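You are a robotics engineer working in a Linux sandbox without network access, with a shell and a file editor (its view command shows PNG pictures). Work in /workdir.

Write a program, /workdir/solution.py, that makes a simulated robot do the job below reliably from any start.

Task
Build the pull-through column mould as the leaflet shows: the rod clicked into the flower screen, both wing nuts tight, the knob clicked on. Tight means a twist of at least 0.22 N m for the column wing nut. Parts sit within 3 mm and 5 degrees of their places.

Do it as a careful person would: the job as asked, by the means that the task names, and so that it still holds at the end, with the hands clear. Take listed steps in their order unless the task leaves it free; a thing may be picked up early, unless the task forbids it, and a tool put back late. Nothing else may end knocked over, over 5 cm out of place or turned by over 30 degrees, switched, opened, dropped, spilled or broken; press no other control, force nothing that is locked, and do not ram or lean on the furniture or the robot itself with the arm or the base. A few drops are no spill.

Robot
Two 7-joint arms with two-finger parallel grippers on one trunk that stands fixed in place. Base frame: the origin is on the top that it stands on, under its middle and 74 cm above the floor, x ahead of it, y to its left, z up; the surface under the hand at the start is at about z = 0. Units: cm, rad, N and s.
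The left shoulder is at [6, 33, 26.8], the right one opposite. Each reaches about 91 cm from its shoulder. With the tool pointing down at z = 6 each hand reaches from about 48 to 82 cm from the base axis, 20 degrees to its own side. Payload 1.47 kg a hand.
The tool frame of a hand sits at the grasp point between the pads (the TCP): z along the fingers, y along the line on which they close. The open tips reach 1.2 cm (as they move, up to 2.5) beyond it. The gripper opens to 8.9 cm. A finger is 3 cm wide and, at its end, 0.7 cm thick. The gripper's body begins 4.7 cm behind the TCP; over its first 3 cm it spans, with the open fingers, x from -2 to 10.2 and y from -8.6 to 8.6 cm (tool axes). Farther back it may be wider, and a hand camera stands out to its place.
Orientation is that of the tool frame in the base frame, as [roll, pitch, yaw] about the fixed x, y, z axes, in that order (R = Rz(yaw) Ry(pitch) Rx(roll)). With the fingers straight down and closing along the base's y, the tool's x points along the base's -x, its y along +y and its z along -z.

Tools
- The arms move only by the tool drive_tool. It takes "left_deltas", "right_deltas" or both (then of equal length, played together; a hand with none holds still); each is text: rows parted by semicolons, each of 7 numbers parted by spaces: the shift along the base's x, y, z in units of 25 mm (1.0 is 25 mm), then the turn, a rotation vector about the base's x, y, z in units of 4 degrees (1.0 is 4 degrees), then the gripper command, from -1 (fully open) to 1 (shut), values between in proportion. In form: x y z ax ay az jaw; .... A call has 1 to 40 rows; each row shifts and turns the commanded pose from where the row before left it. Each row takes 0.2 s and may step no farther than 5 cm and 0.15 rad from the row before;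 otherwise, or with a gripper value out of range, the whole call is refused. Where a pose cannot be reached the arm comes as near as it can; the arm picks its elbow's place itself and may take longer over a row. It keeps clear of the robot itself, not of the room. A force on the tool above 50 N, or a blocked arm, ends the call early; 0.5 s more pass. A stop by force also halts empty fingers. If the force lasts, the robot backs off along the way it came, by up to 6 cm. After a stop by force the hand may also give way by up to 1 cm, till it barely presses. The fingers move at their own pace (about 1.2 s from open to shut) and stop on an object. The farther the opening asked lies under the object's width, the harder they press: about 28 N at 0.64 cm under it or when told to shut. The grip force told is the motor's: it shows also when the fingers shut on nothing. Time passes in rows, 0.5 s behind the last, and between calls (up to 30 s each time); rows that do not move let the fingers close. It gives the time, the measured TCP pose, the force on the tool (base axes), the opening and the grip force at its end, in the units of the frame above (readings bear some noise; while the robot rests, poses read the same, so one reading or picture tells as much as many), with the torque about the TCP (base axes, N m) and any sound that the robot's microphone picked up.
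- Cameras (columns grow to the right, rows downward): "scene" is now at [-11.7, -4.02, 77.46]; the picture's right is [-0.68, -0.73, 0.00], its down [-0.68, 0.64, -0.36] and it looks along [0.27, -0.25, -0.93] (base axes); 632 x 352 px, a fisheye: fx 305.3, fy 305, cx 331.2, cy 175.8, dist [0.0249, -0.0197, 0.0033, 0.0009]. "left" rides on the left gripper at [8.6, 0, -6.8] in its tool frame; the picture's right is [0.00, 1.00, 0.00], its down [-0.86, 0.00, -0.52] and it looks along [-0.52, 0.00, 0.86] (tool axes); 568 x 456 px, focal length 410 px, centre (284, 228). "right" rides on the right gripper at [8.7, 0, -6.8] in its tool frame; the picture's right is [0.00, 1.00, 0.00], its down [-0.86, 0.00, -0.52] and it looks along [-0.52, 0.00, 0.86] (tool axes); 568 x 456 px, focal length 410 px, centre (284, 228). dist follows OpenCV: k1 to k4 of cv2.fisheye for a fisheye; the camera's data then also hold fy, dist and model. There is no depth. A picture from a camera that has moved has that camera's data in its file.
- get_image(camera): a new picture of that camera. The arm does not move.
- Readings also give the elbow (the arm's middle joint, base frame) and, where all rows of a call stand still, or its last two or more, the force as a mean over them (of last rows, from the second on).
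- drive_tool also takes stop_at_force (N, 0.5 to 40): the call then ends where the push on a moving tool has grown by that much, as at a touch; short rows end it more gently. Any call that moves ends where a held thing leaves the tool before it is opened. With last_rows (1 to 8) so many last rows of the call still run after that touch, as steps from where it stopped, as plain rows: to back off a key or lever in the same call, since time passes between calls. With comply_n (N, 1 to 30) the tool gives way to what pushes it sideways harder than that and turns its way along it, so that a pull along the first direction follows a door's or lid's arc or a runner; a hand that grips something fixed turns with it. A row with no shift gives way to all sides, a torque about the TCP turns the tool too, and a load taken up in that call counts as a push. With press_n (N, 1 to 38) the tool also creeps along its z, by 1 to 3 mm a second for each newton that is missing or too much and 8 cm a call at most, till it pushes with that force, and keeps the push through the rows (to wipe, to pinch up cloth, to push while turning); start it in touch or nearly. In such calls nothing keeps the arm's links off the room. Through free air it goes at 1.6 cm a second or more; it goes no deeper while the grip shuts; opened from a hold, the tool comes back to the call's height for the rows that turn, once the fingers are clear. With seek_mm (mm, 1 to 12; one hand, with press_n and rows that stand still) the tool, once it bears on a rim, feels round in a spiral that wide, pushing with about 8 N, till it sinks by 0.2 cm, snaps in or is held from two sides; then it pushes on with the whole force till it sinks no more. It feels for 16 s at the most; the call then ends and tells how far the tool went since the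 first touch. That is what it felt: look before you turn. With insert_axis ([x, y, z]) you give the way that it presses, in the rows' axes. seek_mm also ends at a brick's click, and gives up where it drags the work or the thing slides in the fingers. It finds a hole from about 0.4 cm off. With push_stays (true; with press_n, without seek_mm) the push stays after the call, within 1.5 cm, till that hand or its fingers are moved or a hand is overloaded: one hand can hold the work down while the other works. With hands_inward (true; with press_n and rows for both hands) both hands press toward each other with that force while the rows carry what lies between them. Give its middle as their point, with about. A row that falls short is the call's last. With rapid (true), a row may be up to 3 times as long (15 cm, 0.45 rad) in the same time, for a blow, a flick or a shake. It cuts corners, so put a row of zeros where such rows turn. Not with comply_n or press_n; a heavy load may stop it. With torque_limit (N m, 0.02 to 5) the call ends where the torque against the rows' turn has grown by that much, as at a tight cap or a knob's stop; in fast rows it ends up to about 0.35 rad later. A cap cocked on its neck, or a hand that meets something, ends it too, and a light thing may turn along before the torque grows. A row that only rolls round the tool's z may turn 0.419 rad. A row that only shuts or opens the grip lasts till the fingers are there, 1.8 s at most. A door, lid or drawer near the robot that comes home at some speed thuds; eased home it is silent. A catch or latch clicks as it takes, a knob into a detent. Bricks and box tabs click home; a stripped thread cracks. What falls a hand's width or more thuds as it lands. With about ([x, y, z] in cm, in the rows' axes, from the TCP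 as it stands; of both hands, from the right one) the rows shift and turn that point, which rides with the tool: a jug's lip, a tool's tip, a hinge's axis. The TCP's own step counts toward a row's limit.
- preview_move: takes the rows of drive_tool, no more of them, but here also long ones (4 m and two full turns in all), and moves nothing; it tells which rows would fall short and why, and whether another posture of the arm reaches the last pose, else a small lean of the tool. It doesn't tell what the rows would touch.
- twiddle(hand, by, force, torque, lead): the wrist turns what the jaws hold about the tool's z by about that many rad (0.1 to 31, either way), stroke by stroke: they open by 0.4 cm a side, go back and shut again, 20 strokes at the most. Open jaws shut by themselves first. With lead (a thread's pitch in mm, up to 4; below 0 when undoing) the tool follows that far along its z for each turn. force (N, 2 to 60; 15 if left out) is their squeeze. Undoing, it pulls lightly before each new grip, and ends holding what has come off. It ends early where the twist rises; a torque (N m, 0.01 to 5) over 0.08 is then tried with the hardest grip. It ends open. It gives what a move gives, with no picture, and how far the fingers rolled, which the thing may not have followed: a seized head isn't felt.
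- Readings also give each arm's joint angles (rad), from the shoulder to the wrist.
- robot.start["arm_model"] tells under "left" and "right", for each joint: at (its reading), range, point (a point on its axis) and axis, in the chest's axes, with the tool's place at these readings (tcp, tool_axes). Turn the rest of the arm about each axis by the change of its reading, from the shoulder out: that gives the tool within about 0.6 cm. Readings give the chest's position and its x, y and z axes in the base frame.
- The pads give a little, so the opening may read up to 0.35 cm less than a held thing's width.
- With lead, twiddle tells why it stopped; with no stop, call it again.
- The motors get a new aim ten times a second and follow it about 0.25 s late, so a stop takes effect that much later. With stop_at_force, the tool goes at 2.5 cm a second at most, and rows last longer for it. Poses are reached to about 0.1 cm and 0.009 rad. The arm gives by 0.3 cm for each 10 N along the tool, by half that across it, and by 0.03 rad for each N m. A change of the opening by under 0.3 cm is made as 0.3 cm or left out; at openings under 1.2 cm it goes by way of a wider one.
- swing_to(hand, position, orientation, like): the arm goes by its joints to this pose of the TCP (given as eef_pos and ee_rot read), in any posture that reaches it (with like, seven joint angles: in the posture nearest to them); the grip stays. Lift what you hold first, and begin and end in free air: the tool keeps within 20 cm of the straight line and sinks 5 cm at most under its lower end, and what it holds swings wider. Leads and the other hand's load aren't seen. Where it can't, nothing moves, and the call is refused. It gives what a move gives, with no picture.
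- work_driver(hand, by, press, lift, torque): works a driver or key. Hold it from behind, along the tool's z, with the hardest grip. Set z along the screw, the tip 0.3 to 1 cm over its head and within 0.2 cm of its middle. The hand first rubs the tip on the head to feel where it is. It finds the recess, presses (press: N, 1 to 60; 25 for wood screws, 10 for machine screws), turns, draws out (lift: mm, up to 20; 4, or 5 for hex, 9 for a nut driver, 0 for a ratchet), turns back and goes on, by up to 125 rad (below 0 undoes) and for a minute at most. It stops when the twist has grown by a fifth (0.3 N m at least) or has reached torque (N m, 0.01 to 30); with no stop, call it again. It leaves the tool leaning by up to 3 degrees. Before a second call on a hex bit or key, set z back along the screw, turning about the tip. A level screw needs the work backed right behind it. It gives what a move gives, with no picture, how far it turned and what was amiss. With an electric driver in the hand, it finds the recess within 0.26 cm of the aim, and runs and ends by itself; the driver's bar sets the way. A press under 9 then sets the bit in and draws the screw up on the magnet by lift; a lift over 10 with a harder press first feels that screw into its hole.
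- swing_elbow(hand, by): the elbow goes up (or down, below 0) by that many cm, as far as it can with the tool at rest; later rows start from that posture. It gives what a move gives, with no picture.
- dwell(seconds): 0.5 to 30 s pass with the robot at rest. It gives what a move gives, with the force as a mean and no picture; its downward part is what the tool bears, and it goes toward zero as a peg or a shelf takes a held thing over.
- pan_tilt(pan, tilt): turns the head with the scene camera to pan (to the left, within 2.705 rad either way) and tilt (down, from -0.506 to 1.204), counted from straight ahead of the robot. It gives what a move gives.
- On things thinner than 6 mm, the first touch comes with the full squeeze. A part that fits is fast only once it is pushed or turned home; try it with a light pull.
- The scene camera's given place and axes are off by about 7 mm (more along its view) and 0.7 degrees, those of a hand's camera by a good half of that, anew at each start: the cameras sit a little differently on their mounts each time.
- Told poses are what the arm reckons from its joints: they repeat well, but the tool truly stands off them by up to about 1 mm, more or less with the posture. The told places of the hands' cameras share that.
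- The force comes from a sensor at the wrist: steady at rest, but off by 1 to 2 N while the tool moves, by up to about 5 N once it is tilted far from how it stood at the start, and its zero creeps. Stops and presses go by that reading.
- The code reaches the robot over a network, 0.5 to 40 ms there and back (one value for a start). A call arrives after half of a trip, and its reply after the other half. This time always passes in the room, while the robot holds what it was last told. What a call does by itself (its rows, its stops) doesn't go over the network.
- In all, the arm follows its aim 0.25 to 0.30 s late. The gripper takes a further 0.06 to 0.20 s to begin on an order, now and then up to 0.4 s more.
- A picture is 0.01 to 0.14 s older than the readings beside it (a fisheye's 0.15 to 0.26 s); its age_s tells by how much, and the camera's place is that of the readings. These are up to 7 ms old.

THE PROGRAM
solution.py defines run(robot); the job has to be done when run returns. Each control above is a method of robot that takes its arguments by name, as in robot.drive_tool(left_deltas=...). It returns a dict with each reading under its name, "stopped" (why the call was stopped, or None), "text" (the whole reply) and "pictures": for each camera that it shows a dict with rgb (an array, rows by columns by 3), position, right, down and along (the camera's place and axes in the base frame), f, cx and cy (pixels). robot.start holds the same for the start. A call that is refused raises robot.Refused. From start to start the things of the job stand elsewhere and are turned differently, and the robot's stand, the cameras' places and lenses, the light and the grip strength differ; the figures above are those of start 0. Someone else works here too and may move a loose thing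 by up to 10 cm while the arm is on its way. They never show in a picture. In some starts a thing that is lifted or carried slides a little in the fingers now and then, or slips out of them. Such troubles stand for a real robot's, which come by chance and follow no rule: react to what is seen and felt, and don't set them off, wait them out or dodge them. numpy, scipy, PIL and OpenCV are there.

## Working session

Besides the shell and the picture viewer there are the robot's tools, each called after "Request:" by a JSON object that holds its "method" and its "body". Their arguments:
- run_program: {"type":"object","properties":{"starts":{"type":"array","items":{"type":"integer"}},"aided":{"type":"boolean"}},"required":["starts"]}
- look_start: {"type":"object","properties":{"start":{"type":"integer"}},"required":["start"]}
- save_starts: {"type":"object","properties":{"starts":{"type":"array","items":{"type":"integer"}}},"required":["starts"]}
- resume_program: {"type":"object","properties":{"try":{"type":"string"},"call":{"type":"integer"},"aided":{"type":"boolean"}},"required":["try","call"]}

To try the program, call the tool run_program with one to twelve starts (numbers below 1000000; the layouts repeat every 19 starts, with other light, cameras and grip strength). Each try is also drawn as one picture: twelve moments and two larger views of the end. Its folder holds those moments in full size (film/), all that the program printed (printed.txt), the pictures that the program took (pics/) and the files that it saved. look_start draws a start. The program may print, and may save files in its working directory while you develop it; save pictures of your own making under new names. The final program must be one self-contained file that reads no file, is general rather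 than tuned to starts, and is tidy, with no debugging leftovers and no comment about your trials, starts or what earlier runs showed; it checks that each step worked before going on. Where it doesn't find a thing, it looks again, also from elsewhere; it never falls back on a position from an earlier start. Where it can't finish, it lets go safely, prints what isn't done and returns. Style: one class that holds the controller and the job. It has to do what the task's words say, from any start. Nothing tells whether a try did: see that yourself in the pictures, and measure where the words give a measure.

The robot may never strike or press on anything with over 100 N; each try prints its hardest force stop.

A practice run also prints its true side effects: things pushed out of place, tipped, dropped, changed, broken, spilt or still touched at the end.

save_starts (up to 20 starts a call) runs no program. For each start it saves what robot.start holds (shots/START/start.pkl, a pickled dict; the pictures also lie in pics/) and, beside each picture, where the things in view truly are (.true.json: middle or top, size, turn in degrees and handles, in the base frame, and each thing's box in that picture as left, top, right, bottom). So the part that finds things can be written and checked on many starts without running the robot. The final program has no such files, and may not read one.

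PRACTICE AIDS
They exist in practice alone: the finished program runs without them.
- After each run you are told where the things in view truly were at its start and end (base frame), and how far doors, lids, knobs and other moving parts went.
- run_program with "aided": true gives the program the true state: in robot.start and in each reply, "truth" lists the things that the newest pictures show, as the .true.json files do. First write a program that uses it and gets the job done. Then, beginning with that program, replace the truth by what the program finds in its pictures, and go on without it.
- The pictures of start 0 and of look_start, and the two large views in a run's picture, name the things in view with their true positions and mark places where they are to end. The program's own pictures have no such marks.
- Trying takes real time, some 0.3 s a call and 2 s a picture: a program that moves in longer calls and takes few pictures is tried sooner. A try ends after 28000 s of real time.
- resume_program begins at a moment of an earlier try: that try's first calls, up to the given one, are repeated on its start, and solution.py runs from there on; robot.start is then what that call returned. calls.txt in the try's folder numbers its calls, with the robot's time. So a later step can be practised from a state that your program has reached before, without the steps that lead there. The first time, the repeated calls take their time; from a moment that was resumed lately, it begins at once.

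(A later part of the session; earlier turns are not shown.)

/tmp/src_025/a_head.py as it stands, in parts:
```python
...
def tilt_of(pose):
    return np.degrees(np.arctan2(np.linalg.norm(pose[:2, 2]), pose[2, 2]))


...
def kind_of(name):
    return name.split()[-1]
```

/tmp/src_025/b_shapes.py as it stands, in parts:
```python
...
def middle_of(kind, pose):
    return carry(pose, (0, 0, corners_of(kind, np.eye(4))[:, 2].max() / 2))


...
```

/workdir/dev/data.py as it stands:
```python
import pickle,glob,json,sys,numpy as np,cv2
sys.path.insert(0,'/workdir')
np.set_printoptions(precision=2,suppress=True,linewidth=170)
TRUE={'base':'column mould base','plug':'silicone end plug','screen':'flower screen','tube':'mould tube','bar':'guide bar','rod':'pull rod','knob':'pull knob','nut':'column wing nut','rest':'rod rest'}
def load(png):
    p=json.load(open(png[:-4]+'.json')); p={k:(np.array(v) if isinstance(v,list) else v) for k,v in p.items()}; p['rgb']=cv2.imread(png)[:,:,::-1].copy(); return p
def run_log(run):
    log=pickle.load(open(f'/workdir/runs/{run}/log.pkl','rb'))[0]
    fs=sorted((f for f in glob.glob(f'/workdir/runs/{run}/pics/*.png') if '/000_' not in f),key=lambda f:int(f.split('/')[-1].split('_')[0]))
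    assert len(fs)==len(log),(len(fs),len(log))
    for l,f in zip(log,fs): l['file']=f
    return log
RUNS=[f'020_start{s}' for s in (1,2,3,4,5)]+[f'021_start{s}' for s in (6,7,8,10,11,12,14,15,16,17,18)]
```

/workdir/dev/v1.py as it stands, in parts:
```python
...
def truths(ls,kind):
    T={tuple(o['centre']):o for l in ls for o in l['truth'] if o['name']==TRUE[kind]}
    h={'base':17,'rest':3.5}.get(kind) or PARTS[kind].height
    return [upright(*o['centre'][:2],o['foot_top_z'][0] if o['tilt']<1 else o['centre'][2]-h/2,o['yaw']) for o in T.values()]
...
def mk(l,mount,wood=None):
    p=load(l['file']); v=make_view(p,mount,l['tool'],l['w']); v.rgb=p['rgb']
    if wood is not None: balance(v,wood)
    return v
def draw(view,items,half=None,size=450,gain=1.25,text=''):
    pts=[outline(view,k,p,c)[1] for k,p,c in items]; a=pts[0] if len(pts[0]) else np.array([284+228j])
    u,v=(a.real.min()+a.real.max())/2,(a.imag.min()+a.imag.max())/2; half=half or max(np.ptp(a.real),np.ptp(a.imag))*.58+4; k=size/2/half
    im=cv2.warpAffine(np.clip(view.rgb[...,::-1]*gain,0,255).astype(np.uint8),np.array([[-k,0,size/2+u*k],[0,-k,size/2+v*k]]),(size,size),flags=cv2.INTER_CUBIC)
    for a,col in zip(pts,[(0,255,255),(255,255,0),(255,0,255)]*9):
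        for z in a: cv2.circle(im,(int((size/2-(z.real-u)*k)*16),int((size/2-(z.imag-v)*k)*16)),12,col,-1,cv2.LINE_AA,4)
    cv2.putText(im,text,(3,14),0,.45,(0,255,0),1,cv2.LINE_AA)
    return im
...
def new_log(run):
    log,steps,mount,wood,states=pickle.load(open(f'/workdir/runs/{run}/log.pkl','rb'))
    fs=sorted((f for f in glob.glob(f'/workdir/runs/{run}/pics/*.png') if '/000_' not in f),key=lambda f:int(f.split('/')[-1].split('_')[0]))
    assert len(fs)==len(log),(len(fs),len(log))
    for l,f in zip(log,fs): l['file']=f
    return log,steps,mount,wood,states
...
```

```bash
cd /workdir && cat dev/slips.py; python3 dev/slips.py 020 021 022 023 025 2>&1 | tail -70; cat dev/v1.py
```

```text
from data import *
from solution import *
for r in sys.argv[1:]:
    r=r.split('/')[-1]
    try: st=pickle.load(open(f'/workdir/runs/{r}/log.pkl','rb'))[1]
    except Exception: continue
    prev=None; carry_t=0; out=[]
    for a,s in zip(st,st[1:]):
        if not s['load']: prev=None; continue
        c=[o for o in s['truth'] or [] if o['name']==TRUE[kind_of(s['load'])]]; carry_t+=s['t']-a['t']
        lost=s['w']<PARTS[kind_of(s['load'])].width-.55
        if not c:
            if lost: out.append(f"  {s['load']} t{s['t']} LOST unseen")
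            continue
        o=min(c,key=lambda o:np.linalg.norm(o['centre']-s['tool'][:3,3])); loc=carry(inverse(s['tool']),o['centre'])
        if prev is None:
            t0=a['t']; c=[o for o in a['truth'] if o['name']==TRUE[kind_of(s['load'])]]; prev=min((carry(inverse(a['tool']),o['centre']) for o in c),key=np.linalg.norm,default=loc)
        if np.linalg.norm(loc-prev)>.25 or lost: out.append(f"  {s['load']} t{a['t']}-{s['t']} (+{a['t']-t0:.1f}) d={np.linalg.norm(loc-prev):.1f} w{a['w']}->{s['w']} g{a['g']} tool {a['tool'][:3,3].round()}->{s['tool'][:3,3].round()} obj {o['centre']} tilt {o['tilt']} {(s['stopped'] or '')[:7]}")
        prev=loc
    print(r,'held',round(carry_t),*['\n'+o for o in out])
import sys; sys.path.insert(0,'/workdir/dev')
from data import *
from solution import *
from vis import save
def truths(ls,kind):
    T={tuple(o['centre']):o for l in ls for o in l['truth'] if o['name']==TRUE[kind]}
    h={'base':17,'rest':3.5}.get(kind) or PARTS[kind].height
    return [upright(*o['centre'][:2],o['foot_top_z'][0] if o['tilt']<1 else o['centre'][2]-h/2,o['yaw']) for o in T.values()]
def truth(l,kind,near=None):
    return min(truths([l],kind),key=lambda p:np.linalg.norm((p-(l['tool'] if near is None else near))[:3,3]),default=None)
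def mk(l,mount,wood=None):
    p=load(l['file']); v=make_view(p,mount,l['tool'],l['w']); v.rgb=p['rgb']
    if wood is not None: balance(v,wood)
    return v
def draw(view,items,half=None,size=450,gain=1.25,text=''):
    pts=[outline(view,k,p,c)[1] for k,p,c in items]; a=pts[0] if len(pts[0]) else np.array([284+228j])
    u,v=(a.real.min()+a.real.max())/2,(a.imag.min()+a.imag.max())/2; half=half or max(np.ptp(a.real),np.ptp(a.imag))*.58+4; k=size/2/half
    im=cv2.warpAffine(np.clip(view.rgb[...,::-1]*gain,0,255).astype(np.uint8),np.array([[-k,0,size/2+u*k],[0,-k,size/2+v*k]]),(size,size),flags=cv2.INTER_CUBIC)
    for a,col in zip(pts,[(0,255,255),(255,255,0),(255,0,255)]*9):
        for z in a: cv2.circle(im,(int((size/2-(z.real-u)*k)*16),int((size/2-(z.imag-v)*k)*16)),12,col,-1,cv2.LINE_AA,4)
    cv2.putText(im,text,(3,14),0,.45,(0,255,0),1,cv2.LINE_AA)
    return im
def cals():
    c=pickle.load(open('/tmp/cal0.pkl','rb')); c.update(pickle.load(open('/tmp/cal1.pkl','rb'))); return c
def new_log(run):
    log,steps,mount,wood,states=pickle.load(open(f'/workdir/runs/{run}/log.pkl','rb'))
    fs=sorted((f for f in glob.glob(f'/workdir/runs/{run}/pics/*.png') if '/000_' not in f),key=lambda f:int(f.split('/')[-1].split('_')[0]))
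    assert len(fs)==len(log),(len(fs),len(log))
    for l,f in zip(log,fs): l['file']=f
    return log,steps,mount,wood,states
def drops():
    for r in sorted(glob.glob('/workdir/runs/023*')):
        r=r.split('/')[-1]; log,steps,mount,wood,states=new_log(r)
        for name in dict.fromkeys(l['drop'] for l in log if 'drop' in l):
            L=[l for l in log if l.get('drop')==name]; k=kind_of(name)
            c=[o for l in L[2:] for o in l['truth'] if o['name']==TRUE[k]]
            if not c: continue
            o=min(c,key=lambda o:np.linalg.norm(o['centre'][:2]-L[2]['tool'][:2,3]))
            if o['centre'][2]>0: yield SimpleNamespace(run=r,name=name,kind=k,L=L,o=o,state=pickle.loads(states[-1][2]),views=lambda L=L,mount=mount,wood=wood:[mk(l,mount['right'],wood['right']) for l in L])
def crop(v,p,half,size=230,text='',items=()):
    z=project(v,np.array(p)); k=size/2/half; u,w=z.real,z.imag
    im=cv2.warpAffine(np.clip(v.rgb[...,::-1]*1.2,0,255).astype(np.uint8),np.array([[-k,0,size/2+u*k],[0,-k,size/2+w*k]]),(size,size),flags=cv2.INTER_CUBIC)
    for kind,pose in items:
        for z in outline(v,kind,pose,v.covers)[1]: cv2.circle(im,(int((size/2-(z.real-u)*k)*16),int((size/2-(z.imag-w)*k)*16)),6,(0,255,255),-1,cv2.LINE_AA,4)
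    cv2.putText(im,text,(3,12),0,.4,(255,255,0),1,cv2.LINE_AA); return im
```

```bash
cd /workdir/dev && python3 slips.py ../runs/022* ../runs/023* ../runs/025* 2>&1 | cut -c1-210 | tail -70; cat ../src/b_sight.py
```

```text
  bar t820.5-821.2 (+12.3) d=0.0 w1.2->1.2 g27.6 tool [28. -5.  8.]->[28. -5.  8.] obj [24.1, -4.8, 6.2] tilt 30  
  bar t821.2-822.0 (+13.0) d=0.0 w1.2->1.2 g28.5 tool [28. -5.  8.]->[28. -5.  8.] obj [24.2, -4.7, 6.2] tilt 30  
  bar t822.0-822.7 (+13.8) d=0.1 w1.2->1.2 g27.7 tool [28. -5.  8.]->[28. -5.  8.] obj [24.1, -4.8, 6.2] tilt 30  
  bar t822.7-827.6 (+14.5) d=0.0 w1.2->1.2 g28.1 tool [28. -5.  8.]->[28. -5.  3.] obj [24.1, -4.8, 1.7] tilt 30  
  bar t884.0-885.6 (+0.0) d=0.1 w1.2->1.2 g28.2 tool [24. -6.  4.]->[24. -6.  8.] obj [23.6, -5.7, 5.6] tilt 90  
  bar t885.6-886.3 (+1.6) d=0.1 w1.2->1.2 g28.0 tool [24. -6.  8.]->[24. -6.  8.] obj [23.6, -5.7, 5.5] tilt 90  
  bar t886.3-890.8 (+2.3) d=0.1 w1.2->1.2 g27.7 tool [24. -6.  8.]->[24. -4.  9.] obj [24.0, -2.0, 7.6] tilt 150  
  bar t890.8-891.5 (+6.8) d=0.1 w1.2->1.2 g28.5 tool [24. -4.  9.]->[24. -4.  9.] obj [23.9, -2.0, 7.7] tilt 150  
  bar t891.5-892.5 (+7.5) d=0.1 w1.2->1.2 g27.9 tool [24. -4.  9.]->[24. -4.  8.] obj [24.0, -2.0, 6.5] tilt 150  
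  bar t892.5-897.5 (+8.5) d=0.1 w1.2->1.2 g28.0 tool [24. -4.  8.]->[24. -4.  3.] obj [23.9, -2.0, 2.1] tilt 150  
  bar t951.6-953.1 (+0.0) d=0.0 w1.2->1.2 g27.2 tool [25. -1.  4.]->[25. -1.  8.] obj [24.0, -1.0, 5.6] tilt 90  
  bar t953.1-953.9 (+1.5) d=0.0 w1.2->1.2 g28.0 tool [25. -1.  8.]->[25. -1.  8.] obj [24.0, -1.0, 5.6] tilt 90  
  bar t953.9-957.6 (+2.3) d=0.1 w1.2->1.2 g28.2 tool [25. -1.  8.]->[29.  4.  9.] obj [27.0, 4.0, 7.7] tilt 150  
  bar t957.6-958.3 (+6.0) d=0.1 w1.2->1.2 g27.8 tool [29.  4.  9.]->[29.  4.  9.] obj [27.0, 3.9, 7.6] tilt 150  
  bar t958.3-959.4 (+6.7) d=0.1 w1.2->1.2 g27.4 tool [29.  4.  9.]->[29.  4.  8.] obj [26.9, 3.9, 6.4] tilt 150  
  bar t959.4-964.3 (+7.8) d=0.1 w1.2->1.2 g27.9 tool [29.  4.  8.]->[29.  4.  3.] obj [27.0, 4.0, 2.0] tilt 150  
  bar t1016.0-1017.5 (+0.0) d=0.1 w1.2->1.2 g27.9 tool [26.  5.  4.]->[26.  5.  8.] obj [26.0, 4.2, 5.6] tilt 90  
  bar t1017.5-1018.3 (+1.5) d=0.1 w1.2->1.2 g28.1 tool [26.  5.  8.]->[26.  5.  8.] obj [26.0, 4.2, 5.6] tilt 90  
  bar t1018.3-1022.3 (+2.3) d=0.1 w1.2->1.2 g28.0 tool [26.  5.  8.]->[25.  5.  9.] obj [27.0, 3.9, 7.7] tilt 30  
  bar t1022.3-1023.1 (+6.3) d=0.0 w1.2->1.2 g27.9 tool [25.  5.  9.]->[25.  5.  9.] obj [27.0, 3.9, 7.7] tilt 30  
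  bar t1023.1-1024.1 (+7.1) d=0.0 w1.2->1.2 g27.9 tool [25.  5.  9.]->[25.  5.  8.] obj [27.0, 4.0, 6.5] tilt 30  
  bar t1024.1-1024.8 (+8.1) d=0.0 w1.2->1.2 g27.7 tool [25.  5.  8.]->[25.  5.  8.] obj [27.0, 4.0, 6.5] tilt 30  
  bar t1024.8-1029.8 (+8.8) d=0.1 w1.2->1.2 g27.7 tool [25.  5.  8.]->[25.  5.  4.] obj [27.1, 3.9, 2.2] tilt 30  
  bar t1081.2-1082.7 (+0.0) d=0.1 w1.2->1.2 g28.0 tool [28.  4.  4.]->[28.  4.  8.] obj [28.2, 3.6, 5.6] tilt 90  
  bar t1082.7-1083.5 (+1.5) d=0.1 w1.2->1.2 g28.2 tool [28.  4.  8.]->[28.  4.  8.] obj [28.2, 3.7, 5.5] tilt 90  
  bar t1083.5-1087.1 (+2.3) d=0.1 w1.2->1.2 g27.8 tool [28.  4.  8.]->[25.  5.  9.] obj [27.0, 4.0, 7.7] tilt 30  
  bar t1087.1-1087.9 (+5.9) d=0.1 w1.2->1.2 g28.0 tool [25.  5.  9.]->[25.  5.  9.] obj [27.0, 4.0, 7.6] tilt 30  
  bar t1087.9-1088.9 (+6.7) d=0.0 w1.2->1.2 g27.2 tool [25.  5.  9.]->[25.  5.  8.] obj [27.0, 4.0, 6.4] tilt 30  
  bar t1088.9-1089.6 (+7.7) d=0.0 w1.2->1.2 g27.8 tool [25.  5.  8.]->[25.  5.  8.] obj [27.0, 4.0, 6.4] tilt 30  
  bar t1089.6-1090.4 (+8.4) d=0.1 w1.2->1.2 g28.3 tool [25.  5.  8.]->[25.  5.  8.] obj [27.0, 3.9, 6.4] tilt 30  
  bar t1090.4-1091.1 (+9.2) d=0.1 w1.2->1.2 g27.8 tool [25.  5.  8.]->[25.  5.  8.] obj [27.0, 4.0, 6.4] tilt 30  
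  bar t1091.1-1091.8 (+9.9) d=0.0 w1.2->1.2 g28.0 tool [25.  5.  8.]->[25.  5.  8.] obj [27.0, 4.0, 6.4] tilt 30  
  bar t1091.8-1096.8 (+10.6) d=0.1 w1.2->1.2 g27.4 tool [25.  5.  8.]->[25.  5.  3.] obj [27.0, 4.1, 2.0] tilt 30  
  bar t1151.5-1153.0 (+0.0) d=0.1 w1.2->1.2 g28.2 tool [28.  4.  4.]->[28.  4.  8.] obj [28.0, 3.6, 5.6] tilt 90  
  bar t1153.0-1153.8 (+1.5) d=0.1 w1.2->1.2 g28.2 tool [28.  4.  8.]->[28.  4.  8.] obj [28.0, 3.7, 5.6] tilt 90  
  bar t1153.8-1157.4 (+2.3) d=0.1 w1.2->1.2 g27.7 tool [28.  4.  8.]->[25.  5.  9.] obj [27.0, 4.0, 7.7] tilt 30  
  bar t1157.4-1158.2 (+5.9) d=0.0 w1.2->1.2 g27.9 tool [25.  5.  9.]->[25.  5.  9.] obj [27.0, 4.0, 7.7] tilt 30  
  bar t1158.2-1159.2 (+6.7) d=0.1 w1.2->1.2 g27.9 tool [25.  5.  9.]->[25.  5.  8.] obj [27.0, 4.0, 6.4] tilt 30  
  bar t1159.2-1164.3 (+7.7) d=0.1 w1.2->1.2 g27.7 tool [25.  5.  8.]->[25.  5.  4.] obj [27.0, 4.0, 2.1] tilt 30  
  bar t1216.8-1218.3 (+0.0) d=0.1 w1.2->1.2 g27.9 tool [28.  4.  4.]->[28.  4.  8.] obj [28.1, 3.6, 5.6] tilt 90  
  bar t1218.3-1219.0 (+1.5) d=0.0 w1.2->1.2 g28.0 tool [28.  4.  8.]->[28.  4.  8.] obj [28.1, 3.6, 5.6] tilt 90  
  bar t1219.0-1222.7 (+2.2) d=0.1 w1.2->1.2 g27.6 tool [28.  4.  8.]->[25.  5.  9.] obj [27.0, 4.0, 7.8] tilt 30  
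  bar t1222.7-1223.4 (+5.9) d=0.0 w1.2->1.2 g27.9 tool [25.  5.  9.]->[25.  5.  9.] obj [27.0, 4.0, 7.8] tilt 30  
  bar t1223.4-1224.4 (+6.6) d=0.1 w1.2->1.2 g28.0 tool [25.  5.  9.]->[25.  5.  8.] obj [27.0, 4.0, 6.5] tilt 30  
  bar t1224.4-1229.6 (+7.6) d=0.1 w1.2->1.2 g27.5 tool [25.  5.  8.]->[25.  5.  4.] obj [27.0, 4.0, 2.1] tilt 30  
  bar t1282.8-1284.3 (+0.0) d=0.1 w1.2->1.2 g27.4 tool [28.  4.  4.]->[28.  4.  8.] obj [28.1, 3.7, 5.6] tilt 90  
  bar t1284.3-1285.1 (+1.5) d=0.0 w1.2->1.2 g28.4 tool [28.  4.  8.]->[28.  4.  8.] obj [28.1, 3.7, 5.6] tilt 90  
  bar t1285.1-1288.7 (+2.3) d=0.1 w1.2->1.2 g27.7 tool [28.  4.  8.]->[25.  5.  9.] obj [27.0, 4.0, 7.7] tilt 30  
  bar t1288.7-1289.5 (+5.9) d=0.1 w1.2->1.2 g28.0 tool [25.  5.  9.]->[25.  5.  9.] obj [27.0, 4.0, 7.7] tilt 30  
  bar t1289.5-1290.6 (+6.7) d=0.1 w1.2->1.2 g27.9 tool [25.  5.  9.]->[25.  5.  8.] obj [27.0, 4.0, 6.5] tilt 30  
  bar t1290.6-1295.7 (+7.8) d=0.0 w1.2->1.2 g28.8 tool [25.  5.  8.]->[25.  5.  4.] obj [27.0, 4.0, 2.1] tilt 30  
  bar t1347.4-1348.9 (+0.0) d=0.0 w1.2->1.2 g27.5 tool [28.  4.  4.]->[28.  4.  8.] obj [28.0, 3.7, 5.6] tilt 90  
  bar t1348.9-1349.7 (+1.5) d=0.0 w1.2->1.2 g28.0 tool [28.  4.  8.]->[28.  4.  8.] obj [28.0, 3.7, 5.6] tilt 90  
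  bar t1349.7-1353.8 (+2.3) d=0.1 w1.2->1.2 g28.0 tool [28.  4.  8.]->[25.  5.  9.] obj [27.0, 4.0, 7.7] tilt 30  
  bar t1353.8-1354.5 (+6.4) d=0.0 w1.2->1.2 g28.3 tool [25.  5.  9.]->[25.  5.  9.] obj [27.0, 4.0, 7.7] tilt 30  
  bar t1354.5-1355.6 (+7.1) d=0.1 w1.2->1.2 g28.0 tool [25.  5.  9.]->[25.  5.  8.] obj [27.0, 4.0, 6.4] tilt 30  
  bar t1355.6-1356.3 (+8.2) d=0.0 w1.2->1.2 g27.9 tool [25.  5.  8.]->[25.  5.  8.] obj [27.0, 4.0, 6.5] tilt 30  
  bar t1356.3-1361.2 (+8.9) d=0.1 w1.2->1.2 g28.0 tool [25.  5.  8.]->[25.  5.  3.] obj [27.0, 4.0, 2.0] tilt 30  
  bar t1414.4-1415.9 (+0.0) d=0.1 w1.2->1.2 g28.5 tool [28.  4.  4.]->[28.  4.  8.] obj [28.1, 3.7, 5.6] tilt 90  
  bar t1415.9-1416.7 (+1.5) d=0.0 w1.2->1.2 g28.1 tool [28.  4.  8.]->[28.  4.  8.] obj [28.1, 3.7, 5.6] tilt 90  
  bar t1416.7-1420.5 (+2.3) d=0.0 w1.2->1.2 g28.2 tool [28.  4.  8.]->[34.  9.  9.] obj [35.9, 10.1, 7.6] tilt 30  
  bar t1420.5-1421.2 (+6.1) d=0.1 w1.2->1.2 g27.9 tool [34.  9.  9.]->[34.  9.  9.] obj [35.9, 10.0, 7.6] tilt 30  
  bar t1421.2-1422.3 (+6.8) d=0.0 w1.2->1.2 g27.7 tool [34.  9.  9.]->[34.  9.  8.] obj [36.0, 10.0, 6.5] tilt 30  
  bar t1422.3-1427.4 (+7.9) d=0.1 w1.2->1.2 g27.7 tool [34.  9.  8.]->[34.  9.  4.] obj [36.2, 10.2, 2.5] tilt 29  
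  second nut t2864.3-2867.9 (+102.8) d=0.4 w1.6->1.6 g27.5 tool [ 42. -28.  20.]->[ 42. -27.  18.] obj [42.6, -27.4, 16.1] tilt 45 stopped
025_start1 held 135
025_start12 held 314
025_start5 held 683 
  plug t74.5-79.0 (+1.5) d=7.6 w4.75->3.89 g26.1 tool [23.  0.  8.]->[25.  1.  9.] obj [30.1, 2.6, 1.0] tilt 0 stopped 
  rod t454.2-455.0 (+100.4) d=0.3 w0.76->0.76 g28.1 tool [36. -0. 13.]->[36.  0. 12.] obj [37.9, -0.5, 12.0] tilt 1 
def camera_pose(picture):
    axes = Rotation.from_matrix(np.c_[picture["right"], picture["down"], picture["along"]]).as_matrix()
    return frame(picture["position"], axes)


def nudge(change):
    """The pose that six numbers stand for: a shift, then a rotation vector in degrees."""
    return frame(change[:3], rotation(np.radians(change[3:])))


def picture_features(rgb):
    """Tones (log brightness, warmth and magenta) and edges (the squared slope, as a complex number)."""
    soft = cv2.GaussianBlur(rgb.astype(np.float32), (0, 0), 0.8)
    mixer = np.float32([(1 / 3, 1 / 3, 1 / 3), (1, 0, -1), (0.5, -1, 0.5)]).T
    mixed = soft @ mixer
    level = cv2.GaussianBlur(mixed[..., 0], (0, 0), 6.0) + 20.0
    slope = (cv2.Sobel(mixed, -1, 1, 0) + 1j * cv2.Sobel(mixed, -1, 0, 1)) / (8 * level[..., None])
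    return np.log(soft + 8.0) @ mixer, (slope ** 2).sum(-1)


def project(view, points):
    """Where points (base frame) show in a view, as column + row * 1j."""
    x, y, z = np.moveaxis(carry(inverse(view.told @ view.mount), points), -1, 0)
    return view.centre + view.focal * (x + 1j * y) / np.maximum(z, 1e-3)


def inside(view, pixels, margin=2):
    rows, columns = view.edges.shape
    return (np.minimum(pixels.real, columns - 1 - pixels.real) > margin) & (np.minimum(pixels.imag, rows - 1 - pixels.imag) > margin)


def lookup(image, pixels):
    rows = np.clip(pixels.imag + 0.5, 0, image.shape[0] - 1).astype(int)
    return image[rows, np.clip(pixels.real + 0.5, 0, image.shape[1] - 1).astype(int)]


def shows(view, pixels):
    """Which pixels lie in a view and clear of the fingers."""
    return inside(view, pixels) & ~lookup(view.blind, pixels)


def hidden(points, eye, covers):
    """Which points the covers (pairs of kind and pose) hide from the eye."""
    result = np.zeros(len(points), bool)
    for kind, pose in covers:
        local = carry(inverse(pose), points)
        sight = carry(inverse(pose), eye) - local
        for walls in SHAPES[kind].walls:
            rate = sight @ walls[:, :3].T + 1e-9
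            crossing = -(local @ walls[:, :3].T + walls[:, 3] + 0.02) / rate
            result |= np.where(rate < 0, crossing, 0).max(1, initial=0) < np.where(rate > 0, crossing, 1).min(1, initial=1)
    return result


def outline(view, kind, pose, covers=()):
    """The edge points of a thing that show in a view, with their pixels and the direction across each edge."""
    model, eye = SHAPES[kind], (view.told @ view.mount)[:3, 3]
    facing = np.einsum("nfi,ni->nf", model.normals, carry(inverse(pose), eye) - model.points) > 0
    shown = (facing[:, 0] != facing[:, 1]) | (model.sharp & (facing[:, 0] | model.clear))
    points = carry(pose, model.points[shown])
    pixels = project(view, points)
    along = project(view, points + 0.01 * model.tangents[shown] @ pose[:3, :3].T) - pixels
    shown = inside(view, pixels) & ~hidden(points, eye, [(kind, pose), *covers])
    return points[shown], pixels[shown], 1j * np.exp(1j * np.angle(along[shown]))


def pixel_rates(view, points, pivot):
    """How the pixels of points move with each of the six numbers of a nudge about the pivot."""
    local = carry(inverse(pivot), points)
    return 100 * np.stack([project(view, carry(pivot @ nudge(0.01 * e), local)) - project(view, points) for e in np.eye(6)], 1)


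def edge_directions(view, blur):
    """The edges of a view with the strong ones cut down to size one, spread over blur pixels."""
    even = view.edges / (np.abs(view.edges) + FAINT_EDGE ** 2)
    return cv2.GaussianBlur(even.real, (0, 0), blur) + 1j * cv2.GaussianBlur(even.imag, (0, 0), blur)


def match(views, kind, pose, reach, covers=(), pivot=np.eye(4)):
    """Tries nudges of a pose, up to reach either way, and gives the pose whose edges show best."""
    reach = np.array(reach, float)
    count = (25, 25, 13, 7, 5, 3)[np.count_nonzero(reach) - 1]
    for _ in range(5):
        tries = np.array(list(product(*[np.linspace(-r, r, count) if r else [0.0] for r in reach])))
        scores, finest = -1e-3 * np.abs(tries).sum(1), np.inf
        for view in views:
            points, pixels, across = outline(view, kind, pose, [*view.covers, *covers])
            if len(points) > 5:
                few = slice(None, None, len(points) // 200 + 1)
                rates = pixel_rates(view, points[few], pose @ pivot)
                step = np.max(np.abs(rates).mean(0) * reach) * 2 / (count - 1)
                seen = lookup(edge_directions(view, max(0.7, 0.4 * step)), pixels[few] + tries @ rates.T)
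                scores += (seen / across[few] ** 2).real.mean(1) * len(points)
                finest = min(finest, step)
        pose = pose @ pivot @ nudge(tries[scores.argmax()]) @ inverse(pivot)
        reach *= min(0.6, 4 / (count - 1))
        if finest < 2.0:
            break
    return pose


def edge_offsets(view, kind, pose, covers):
    """For each edge point of a thing: the direction across, how far the picture's edge lies off, how clear it is."""
    points, pixels, across = outline(view, kind, pose, covers)
    steps = np.linspace(-3.5, 3.5, 15)
    line = pixels[:, None] + steps * across[:, None]
    seen = ndimage.map_coordinates(view.edges, [line.imag, line.real], order=1) / across[:, None] ** 2
    strength = np.sqrt(np.maximum(seen.real - np.abs(seen.imag), 0))
    before, at, after = strength[:, :-2], strength[:, 1:-1], strength[:, 2:]
    peaks = (at >= before) & (at > after)
    offsets = steps[1:-1] + peaks * 0.25 * (before - after) / (before - 2 * at + after - 1e-9)
    clarity = peaks * at ** 2 / (at ** 2 + FAINT_EDGE ** 2)
    best = np.arange(len(points)), (clarity * np.exp(-(offsets / 3) ** 2)).argmax(1)
    return points, across, offsets[best], clarity[best]


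def solve(rates, offsets, clarity, spread, so_far=0.0):
    """The change that best explains the offsets, with outliers discounted and the whole change held to its spread."""
    change, rates = np.zeros(len(spread)), rates * spread
    for tolerance in (2.0, 1.5, 1.0, 0.7, 0.7):
        weights = 0.1 * clarity / (1 + ((offsets - rates @ change) / tolerance) ** 2) ** 2
        change = np.linalg.solve(rates.T * weights @ rates + np.eye(len(spread)),
                                 rates.T @ (weights * offsets) - so_far / np.maximum(spread, 1e-9))
    return change * spread


def refine(views, kind, pose, spread, covers=(), pivot=np.eye(4)):
    """Fits a pose to the edges close by; also gives the share of the thing's edges that were found."""
    total = np.zeros(6)
    for _ in range(4):
        rows = []
        for view in views:
            points, across, offsets, clarity = edge_offsets(view, kind, pose, [*view.covers, *covers])
            rows.append(np.c_[(pixel_rates(view, points, pose @ pivot) / across[:, None]).real, offsets, clarity])
        rows = np.vstack(rows)
        change = solve(rows[:, :6], rows[:, 6], rows[:, 7], np.array(spread, float), total)
        pose, total = pose @ pivot @ nudge(change) @ inverse(pivot), total + change
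    return pose, np.sum(rows[:, 7] * (np.abs(rows[:, 6]) < 1.5)) / (len(rows) + 10)


def best_fit(views, kind, guess, reaches, spread, covers=(), pivot=np.eye(4)):
    """The pose and edge share from the best of several searches; a later, wider one has to do clearly better."""
    best = None
    for reach in reaches:
        fit = refine(views, kind, match(views, kind, guess, reach, covers, pivot), spread, covers, pivot)
        if best is None or fit[1] > best[1] + 0.05:
            best = fit
    return best


def silhouette(view, things):
    """The pixels that things (pairs of kind and pose) take up in a view."""
    mask = np.zeros(view.edges.shape, np.uint8)
    for kind, pose in things:
        for body in SHAPES[kind].bodies:
            pixels = project(view, carry(pose, body))
            cv2.fillConvexPoly(mask, cv2.convexHull(np.c_[pixels.real, pixels.imag].clip(-2e4, 2e4).round().astype(np.int32)), 1)
    return mask > 0


def morph(mask, operation, radius):
    disc = cv2.getStructuringElement(cv2.MORPH_ELLIPSE, (2 * int(radius) + 1,) * 2)
    return cv2.morphologyEx(np.uint8(mask), operation, disc) > 0


def wide_areas(mask, size):
    return cv2.morphologyEx(np.uint8(mask), cv2.MORPH_OPEN, np.ones((size, size))) > 0


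def make_view(picture, mount, tool, opening):
    """A hand camera's picture made ready for measuring; mount leads from its told pose to its true one."""
    tones, edges = picture_features(picture["rgb"])
    fingers = [("finger", tool @ frame((0, side * opening / 2, tip_reach(opening)), about_z(90 - 90 * side)))
               for side in (1, -1)]
    view = SimpleNamespace(told=camera_pose(picture), mount=mount, focal=picture["f"], tones=tones, edges=edges,
                           centre=complex(picture["cx"] - 0.5, picture["cy"] - 0.5), covers=fingers)
    view.blind = morph(silhouette(view, fingers), cv2.MORPH_DILATE, 4)
    return view


def wood_tone(views):
    """The tone of the table, which fills most of what the views show of the work area."""
    tones = []
    for view in views:
        pixels = project(view, TABLE[70:200:4, 90:390:4])
        tones.append(lookup(view.tones, pixels)[shows(view, pixels)])
    return np.median(np.vstack(tones), 0)


def balance(view, wood):
    """Counts a view's tones from that of the wood, and marks the pixels of the bare table."""
    view.tones = view.tones - wood
    wooden = morph((np.abs(view.tones) < (0.7, 0.15, 0.1)).all(-1), cv2.MORPH_OPEN, 5)
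    patches = cv2.connectedComponents(np.uint8(wooden))[1]
    view.bare = wooden & (np.bincount(patches.ravel()) > 8000)[patches]


def coloured(view, kind):
    """The pixels that have the colour of a kind of thing."""
    return ((view.tones > LOOKS[kind].low) & (view.tones < LOOKS[kind].high)).all(-1) & ~view.bare


def colour_contrast(view, kind, pose):
    """How much more of a thing than of its surroundings has its colour."""
    body = silhouette(view, [(kind, pose)])
    rim = (cv2.dilate(np.uint8(body), np.ones((21, 21))) > 0) & ~body
    colour = coloured(view, kind)
    return sum(sign * colour[area & ~view.blind].sum() / ((area & ~view.blind).sum() + 20)
               for sign, area in ((1, body), (-1, rim)))


def table_map(views, masks, height):
    """For each cell of the table, the share of the views that see it in which its pixel is in the mask."""
    votes, seen = 0.0, 1e-6
    for view, mask in zip(views, masks):
        pixels = project(view, TABLE + (0, 0, height))
        shown = shows(view, pixels)
        votes, seen = votes + (shown & lookup(mask, pixels)), seen + shown
    return np.float32(votes / seen)


def footprint(balls):
    """The cells of the table that lie under balls."""
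    cells = np.zeros(TABLE.shape[:2], np.uint8)
    for row, column, _, radius in np.round((balls - (*TABLE[0, 0], -0.5)) / CELL).astype(int).tolist():
        cv2.circle(cells, (column, row), radius, 1, -1)
    return cells > 0


def candidates(views, kind, tilt, taken, count):
    """Poses at which a patch on the table has the colour and the size of a kind of thing so tilted, best first."""
    level = middle_of(kind, resting(kind, about_x(tilt)))[2] if tilt else LOOKS[kind].level
    share = table_map(views, [coloured(view, kind) for view in views], level)
    yaws = range(0, 180, 5 if kind == "rod" else 10) if LOOKS[kind].turn or tilt else (0,)
    attitudes, fits = [about_z(yaw) @ about_x(tilt) for yaw in yaws], []
    for axes in attitudes:
        patch = np.zeros((95, 95), np.uint8)
        for body in SHAPES[kind].bodies:
            corners = carry(resting(kind, axes), body)[:, 1::-1] / CELL + 47
            cv2.fillConvexPoly(patch, cv2.convexHull(corners.round().astype(np.int32)), 1)
        rim = cv2.dilate(patch, np.ones((11, 11))) - cv2.dilate(patch, np.ones((3, 3)))
        fits.append(cv2.filter2D(share, -1, patch / patch.sum() - rim / rim.sum()))
    best, poses = np.max(fits, 0) * ~taken, []
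    while len(poses) < count and best.max() > 0.15:
        cell = np.unravel_index(best.argmax(), best.shape)
        poses.append(resting(kind, attitudes[np.argmax([fit[cell] for fit in fits])], TABLE[cell]))
        best *= np.linalg.norm(TABLE - TABLE[cell], axis=-1) > 3.0
    return poses


def cover_colour(views, gains, kind, pose):
    """Moves a thing freely till its silhouettes take in the most of the gains, which are one image for each view."""
    pivot = level_pivot(kind, pose)

    def moved(change):
        return pose @ pivot @ nudge(change * (1, 1, 1, 20, 20, 20)) @ inverse(pivot)

    def loss(change):
        return -sum(gain[silhouette(view, [(kind, moved(change))])].sum() for view, gain in zip(views, gains))

    found = optimize.minimize(loss, np.zeros(6), method="Nelder-Mead", bounds=[(-4, 4)] * 6,
                              options={"initial_simplex": np.eye(7, 6, -1), "maxfev": 200})
    return moved(found.x), -found.fun


def free_fit(views, kind, pose, covers):
    """Fits a part in any attitude near a pose, first to its colour and then to as many edges as it can explain."""
    gains = [np.where(coloured(view, kind), 1.0, -0.5) * ~view.blind for view in views]
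    guesses = [resting(kind, about_z(bearing(pose[:3, 0]) + turn) @ about_x(tilt), middle_of(kind, pose))
               for tilt in (0, *PARTS[kind].fallen) for turn in range(0, 360 if tilt else 180, 45 if kind == "knob" else 90)]
    rough = [cover_colour(views, gains, kind, guess) for guess in guesses]
    enough = 0.7 * max(gain for _, gain in rough)
    swing = 30 / max(3.0, np.ptp(corners_of(kind, np.eye(4)), axis=0).max())
    fits = []
    for guess in [pose] + [guess for guess, gain in rough if gain > enough]:
        fit, share = best_fit(views, kind, guess, [(0.2, 0.2, 0.4, swing, swing, swing)], (0.3, 0.3, 0.5, 5, 5, 5),
                              covers, level_pivot(kind, guess))
        edges = sum(len(outline(view, kind, fit, view.covers + covers)[0]) for view in views)
        fits.append(((share - 0.25) * edges, fit, share))
    return max(fits, key=lambda fit: fit[0])[1:]


def warmth(views, point):
    pixels = [project(view, point) for view in views]
    return sum(lookup(view.tones, pixel)[1] for view, pixel in zip(views, pixels) if shows(view, pixel))
```

```bash
cd /workdir/dev && python3 slips.py ../runs/022* ../runs/025* 2>&1 | grep -v "w1.2->1.2" | cut -c1-170 | tail -32; cat data.py vis.py | head -60; cat > t19.py <<'E'
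from v1 import *
ims=[]
for run,t0,t1 in (('025_start0',2750,2775),('025_start12',895,915),('025_start12',705,722)):
    log,steps,mount,wood,states=new_log(run)
    for l in log:
        tr=[t for t in steps[l['step']].get('trace',[]) if t[0]=='check' and t[1]=='base']
        if t0<l['t']<t1 and tr:
            v=mk(l,mount[l['hand']],wood[l['hand']]); T=truths(log[log.index(l)-3:log.index(l)+1],'base')[-1]
            print(run,l['t'],round(tr[0][2],2),(tr[0][3]-T)[:3,3],(l['poses']['base']-T)[:3,3])
            ims.append(draw(v,[('base',tr[0][3],v.covers+[(kind_of(n),p) for n,p in l['poses'].items() if n!='base'])],half=290,text=f"{run} {l['t']} {tr[0][2]:.2f}"))
ims=ims[:6]
while len(ims)%3: ims.append(ims[0]*0)
cv2.imwrite('m.png',np.vstack([np.hstack(ims[i:i+3]) for i in range(0,len(ims),3)]))
E
python3 t19.py
```

```text
022_start10 held 126 
  second nut t488.1-489.3 (+0.0) d=3.7 w1.55->0.0 g27.7 tool [ 20. -33.   3.]->[ 20. -33.   7.] obj [20.2, -34.3, 1.0] tilt 0 stopped
022_start11 held 58 
  tube t197.5-199.9 (+2.3) d=21.8 w5.75->4.72 g27.0 tool [ 48. -10.  16.]->[ 48. -10.  33.] obj [54.3, -8.5, 6.6] tilt 34 stopped
022_start13 held 155
022_start16 held 171
022_start17 held 65 
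  tube t198.6-202.1 (+2.3) d=29.8 w5.81->4.75 g26.3 tool [28. -6. 16.]->[31. -8. 37.] obj [37.5, 2.5, 3.4] tilt 87 stopped
022_start4 held 185
022_start8 held 8 
  plug t79.5-84.9 (+2.4) d=20.6 w4.76->3.91 g26.8 tool [ 10. -11.   8.]->[ 31. -23.  23.] obj [24.3, -19.7, 1.8] tilt 145 stopped
022_start9 held 181 
  tube t187.0-188.7 (+2.3) d=14.1 w5.76->4.83 g24.9 tool [36. 15. 16.]->[36. 15. 26.] obj [36.7, 15.2, 6.1] tilt 1 stopped 
  tube t208.2-209.8 (+0.0) d=4.5 w5.73->4.83 g23.7 tool [36. 15. 12.]->[36. 14. 16.] obj [36.8, 15.2, 6.0] tilt 0 stopped
025_start0 held 564 
  second nut t2864.3-2867.9 (+102.8) d=0.4 w1.6->1.6 g27.5 tool [ 42. -28.  20.]->[ 42. -27.  18.] obj [42.6, -27.4, 16.1] tilt 45 stopped
025_start1 held 135
025_start12 held 314
025_start5 held 683 
  plug t74.5-79.0 (+1.5) d=7.6 w4.75->3.89 g26.1 tool [23.  0.  8.]->[25.  1.  9.] obj [30.1, 2.6, 1.0] tilt 0 stopped 
  rod t454.2-455.0 (+100.4) d=0.3 w0.76->0.76 g28.1 tool [36. -0. 13.]->[36.  0. 12.] obj [37.9, -0.5, 12.0] tilt 1 
import pickle,glob,json,sys,numpy as np,cv2
sys.path.insert(0,'/workdir')
np.set_printoptions(precision=2,suppress=True,linewidth=170)
TRUE={'base':'column mould base','plug':'silicone end plug','screen':'flower screen','tube':'mould tube','bar':'guide bar','rod':'pull rod','knob':'pull knob','nut':'column wing nut','rest':'rod rest'}
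def load(png):
    p=json.load(open(png[:-4]+'.json')); p={k:(np.array(v) if isinstance(v,list) else v) for k,v in p.items()}; p['rgb']=cv2.imread(png)[:,:,::-1].copy(); return p
def run_log(run):
    log=pickle.load(open(f'/workdir/runs/{run}/log.pkl','rb'))[0]
    fs=sorted((f for f in glob.glob(f'/workdir/runs/{run}/pics/*.png') if '/000_' not in f),key=lambda f:int(f.split('/')[-1].split('_')[0]))
    assert len(fs)==len(log),(len(fs),len(log))
    for l,f in zip(log,fs): l['file']=f
    return log
RUNS=[f'020_start{s}' for s in (1,2,3,4,5)]+[f'021_start{s}' for s in (6,7,8,10,11,12,14,15,16,17,18)]
import numpy as np, cv2, pickle, json
def proj(pic,P):
    d=np.asarray(P,float)-pic['position']; z=d@np.array(pic['along'])
    return np.stack([pic['cx']+pic['f']*(d@np.array(pic['right']))/z, pic['cy']+pic['f']*(d@np.array(pic['down']))/z],-1)
def load(png):
    p=json.load(open(png[:-4]+'.json')); p={k:(np.array(v) if isinstance(v,list) else v) for k,v in p.items()}; p['rgb']=cv2.imread(png)[:,:,::-1].copy(); return p
def rect(pic,o,u,v,ur,vr,s=25,grid=1,gain=1.0,lab=2):
    U,V=np.meshgrid(np.arange(ur[0],ur[1],1/s),np.arange(vr[1],vr[0],-1/s))
    uv=proj(pic,np.array(o)+U[...,None]*np.array(u)+V[...,None]*np.array(v)).astype(np.float32)-0.5
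    im=cv2.remap(pic['rgb'],uv[...,0],uv[...,1],cv2.INTER_CUBIC)[:,:,::-1]
    im=np.clip(im*gain,0,255).astype(np.uint8).copy(); g=im.copy()
    if grid:
        for a in np.arange(np.ceil(ur[0]),ur[1],grid):
            x=int(round((a-ur[0])*s)); cv2.line(g,(x,0),(x,9999),(0,0,255) if a==0 else (255,255,0),1)
        for a in np.arange(np.ceil(vr[0]),vr[1],grid):
            y=int(round((vr[1]-a)*s)); cv2.line(g,(0,y),(9999,y),(0,0,255) if a==0 else (255,255,0),1)
        im=cv2.addWeighted(im,.75,g,.25,0)
        for a in np.arange(np.ceil(ur[0]),ur[1],1):
            if a%lab==0: cv2.putText(im,f'{a:g}',(int((a-ur[0])*s)-5,12),0,.4,(0,255,255))
        for a in np.arange(np.ceil(vr[0]),vr[1],1):
            if a%lab==0: cv2.putText(im,f'{a:g}',(0,int((vr[1]-a)*s)+4),0,.4,(0,255,255))
    return im
def save(ims,cols=None,fn='/workdir/dev/m.png'):
    cols=cols or len(ims); h=max(i.shape[0] for i in ims); w=max(i.shape[1] for i in ims)
    W=np.zeros((h*((len(ims)+cols-1)//cols),w*cols,3),np.uint8)
    for k,i in enumerate(ims): W[h*(k//cols):h*(k//cols)+i.shape[0],w*(k%cols):w*(k%cols)+i.shape[1]]=i if i.ndim==3 else i[...,None]
    cv2.imwrite(fn,W)Traceback (most recent call last):
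  File "/workdir/dev/t19.py", line 8, in <module>
    v=mk(l,mount[l['hand']],wood[l['hand']]); T=truths(log[log.index(l)-3:log.index(l)+1],'base')[-1]
                                                           ~~~~~~~~~^^^
ValueError: The truth value of an array with more than one element is ambiguous. Use a.any() or a.all()
```

```bash
cd /workdir/dev && sed -i 's/for l in log:/for i,l in enumerate(log):/; s/log\[log.index(l)-3:log.index(l)+1\]/log[i-3:i+1]/' t19.py && python3 t19.py
```

```text
025_start0 2769.8 0.47 [ 0.02 -0.21  0.4 ] [ 0.03 -0.12  0.02]
025_start0 2772.6 0.04 [-0.58  0.18  4.67] [ 0.02 -0.21  0.4 ]
025_start12 912.1 0.19 [0.43 0.09 0.08] [ 0.05 -0.03  0.  ]
025_start12 718.9 0.42 [0.   0.01 0.  ] [0.07 0.01 0.  ]
025_start12 721.3 0.61 [ 0.   -0.04  0.  ] [0.   0.01 0.  ]
```

View /workdir/dev/m.png

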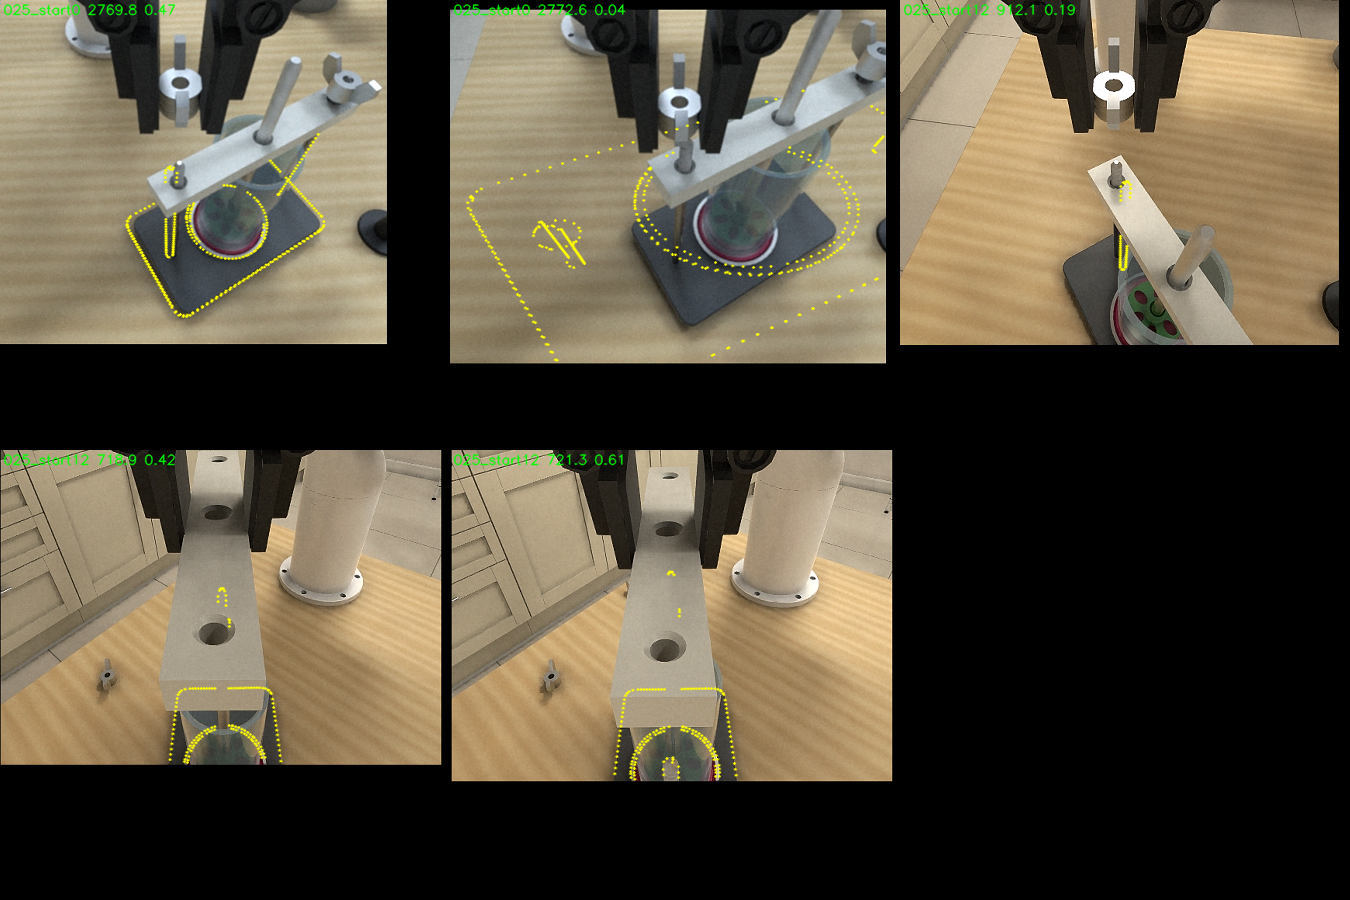

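```bash
cd /workdir/dev && cat > t20.py <<'E'
from v1 import *
log,steps,mount,wood,states=new_log('025_start0')
print([f"{np.abs(t[3][:3,:3]@t[3][:3,:3].T-np.eye(3)).max():.0e}" for s in steps for t in s.get('trace',[]) if t[0]=='check' and t[1]=='base'][:16])
for run,t0,t1 in (('025_start1',304,352),('025_start5',337,385),('025_start0',376,425),('025_start12',396,440)):
    log,steps,mount,wood,states=new_log(run); print(run)
    for s in steps:
        if t0<s['t']<t1:
            for t in s.get('trace',[]):
                if t[0] in('held','check') and t[1]=='rod':
                    o=[o for o in s['truth'] if o['name']=='pull rod']
                    print(' ',s['t'],t[0],round(t[2],2),'mid',middle_of('rod',t[3]),'tilt',round(tilt_of(t[3]),1),'true',[(o['centre'],o['tilt'],o['yaw']) for o in o],'tool',s['tool'][:3,3],round(tilt_of(s['tool']),1),s['F'])
    print('  rest',[o['centre'] for s in steps for o in s['truth'] or [] if o['name']=='rod rest' and s['t']<t1][-1],[l['poses']['rest'][:3,3] for l in log if l['t']<t1 and 'rest' in l['poses']][-1])
print([o for o in steps[-1]['truth'] if o['name']=='pull rod'])
E
python3 t20.py
```

```text
['2e-14', '2e-13', '2e-12', '2e-11', '2e-10', '2e-09', '3e-08', '3e-07', '3e-06', '4e-05', '4e-04', '5e-03', '1e-01', '5e+00', '5e+00', '5e+00']
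025_start1
  315.0 check 0.56 mid [18.66 -9.4   0.39] tilt 90.0 true [([18.6, -9.4, 0.4], 90, 142.0)] tool [19.34 -8.64  5.22] 179.8 [0.4, -0.5, 0.1]
  319.3 check 0.32 mid [18.77 -9.5   0.39] tilt 90.0 true [([18.6, -9.4, 0.4], 90, 142.0)] tool [19.27 -8.59  2.5 ] 179.8 [0.5, -0.3, 0.1]
  323.1 held 0.27 mid [18.58 -9.45  4.43] tilt 90.0 true [([18.6, -9.5, 4.9], 90, 142.0)] tool [19.22 -8.63  6.99] 179.8 [0.3, -0.4, -0.2]
  330.6 held 0.4 mid [33.18 -3.15 14.02] tilt 0.2 true [([32.8, -2.9, 14.1], 0, 109.0)] tool [30.96 -1.87 15.1 ] 89.8 [0.0, -0.2, 0.0]
  rest [33.2, -3.1, 1.8] [33.18 -3.13  0.  ]
025_start5
  345.8 check 0.41 mid [31.81 -3.64  0.39] tilt 90.0 true [([31.7, -3.7, 0.4], 90, -143.0)] tool [31.3  -2.77  5.19] 179.9 [0.5, -0.1, -0.1]
  352.3 check 0.34 mid [31.79 -3.7   0.39] tilt 90.0 true [([31.7, -3.7, 0.4], 90, -143.0)] tool [31.22 -2.89  2.51] 179.9 [0.2, -0.3, 0.4]
  356.1 held 0.38 mid [31.84 -3.71  4.37] tilt 90.0 true [([31.7, -3.7, 4.9], 90, -144.0)] tool [31.25 -2.91  7.01] 179.9 [0.3, -0.4, -0.4]
  365.3 held 0.5 mid [37.86 -0.55 15.31] tilt 0.1 true [([37.4, -0.4, 14.0], 0, 31.0)] tool [35.31  0.13 14.99] 90.0 [0.6, -0.4, -1.0]
  rest [37.3, -0.4, 1.8] [37.9 -0.5  0. ]
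025_start0
  385.3 check 0.42 mid [46.42 -0.55  0.39] tilt 90.0 true [([46.5, -0.5, 0.4], 90, -25.0)] tool [46.15 -1.5   5.12] 179.8 [1.2, 0.8, 0.2]
  391.1 check 0.28 mid [46.64 -0.7   0.39] tilt 90.0 true [([46.5, -0.5, 0.4], 90, -25.0)] tool [45.97 -1.42  2.49] 179.8 [1.1, 0.4, 0.1]
  395.0 held 0.32 mid [46.42 -0.6   4.95] tilt 90.0 true [([46.5, -0.5, 4.9], 90, -25.0)] tool [46.   -1.44  7.04] 179.8 [1.1, 0.3, -0.6]
  402.1 held 0.27 mid [38.47 -3.67 14.01] tilt 0.2 true [([38.7, -3.6, 14.0], 1, 90.0)] tool [36.46 -4.25 15.01] 89.7 [1.3, 0.0, -0.1]
  rest [38.7, -3.7, 1.8] [38.48 -3.73  0.  ]
025_start12
  405.1 check 0.65 mid [22.16 -5.06  0.39] tilt 90.0 true [([22.2, -5.1, 0.4], 90, 20.0)] tool [23.58 -8.89  5.17] 179.8 [1.0, 0.0, -0.2]
  408.6 check 0.68 mid [22.18 -5.06  0.39] tilt 90.0 true [([22.2, -5.1, 0.4], 90, 20.0)] tool [23.49 -8.79  2.51] 179.7 [0.9, -0.1, -0.1]
  412.6 held 0.58 mid [22.14 -5.12  4.89] tilt 90.0 true [([22.1, -5.2, 4.9], 90, 20.0)] tool [23.48 -8.83  7.02] 179.8 [1.2, 0.1, -0.3]
  418.5 held 0.53 mid [ 33.69 -10.03  14.14] tilt 0.4 true [([33.7, -10.0, 14.1], 0, -50.0)] tool [33.18 -7.96 17.98] 89.7 [0.7, 0.1, -0.3]
  rest [33.8, -10.0, 1.8] [ 33.78 -10.01   0.  ]
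[{'name': 'pull rod', 'centre': [37.2, -27.3, 12.3], 'size': [0.8, 0.8, 17.0], 'yaw': -88.0, 'tilt': 0, 'foot_top_z': [3.8, 20.8]}]
```

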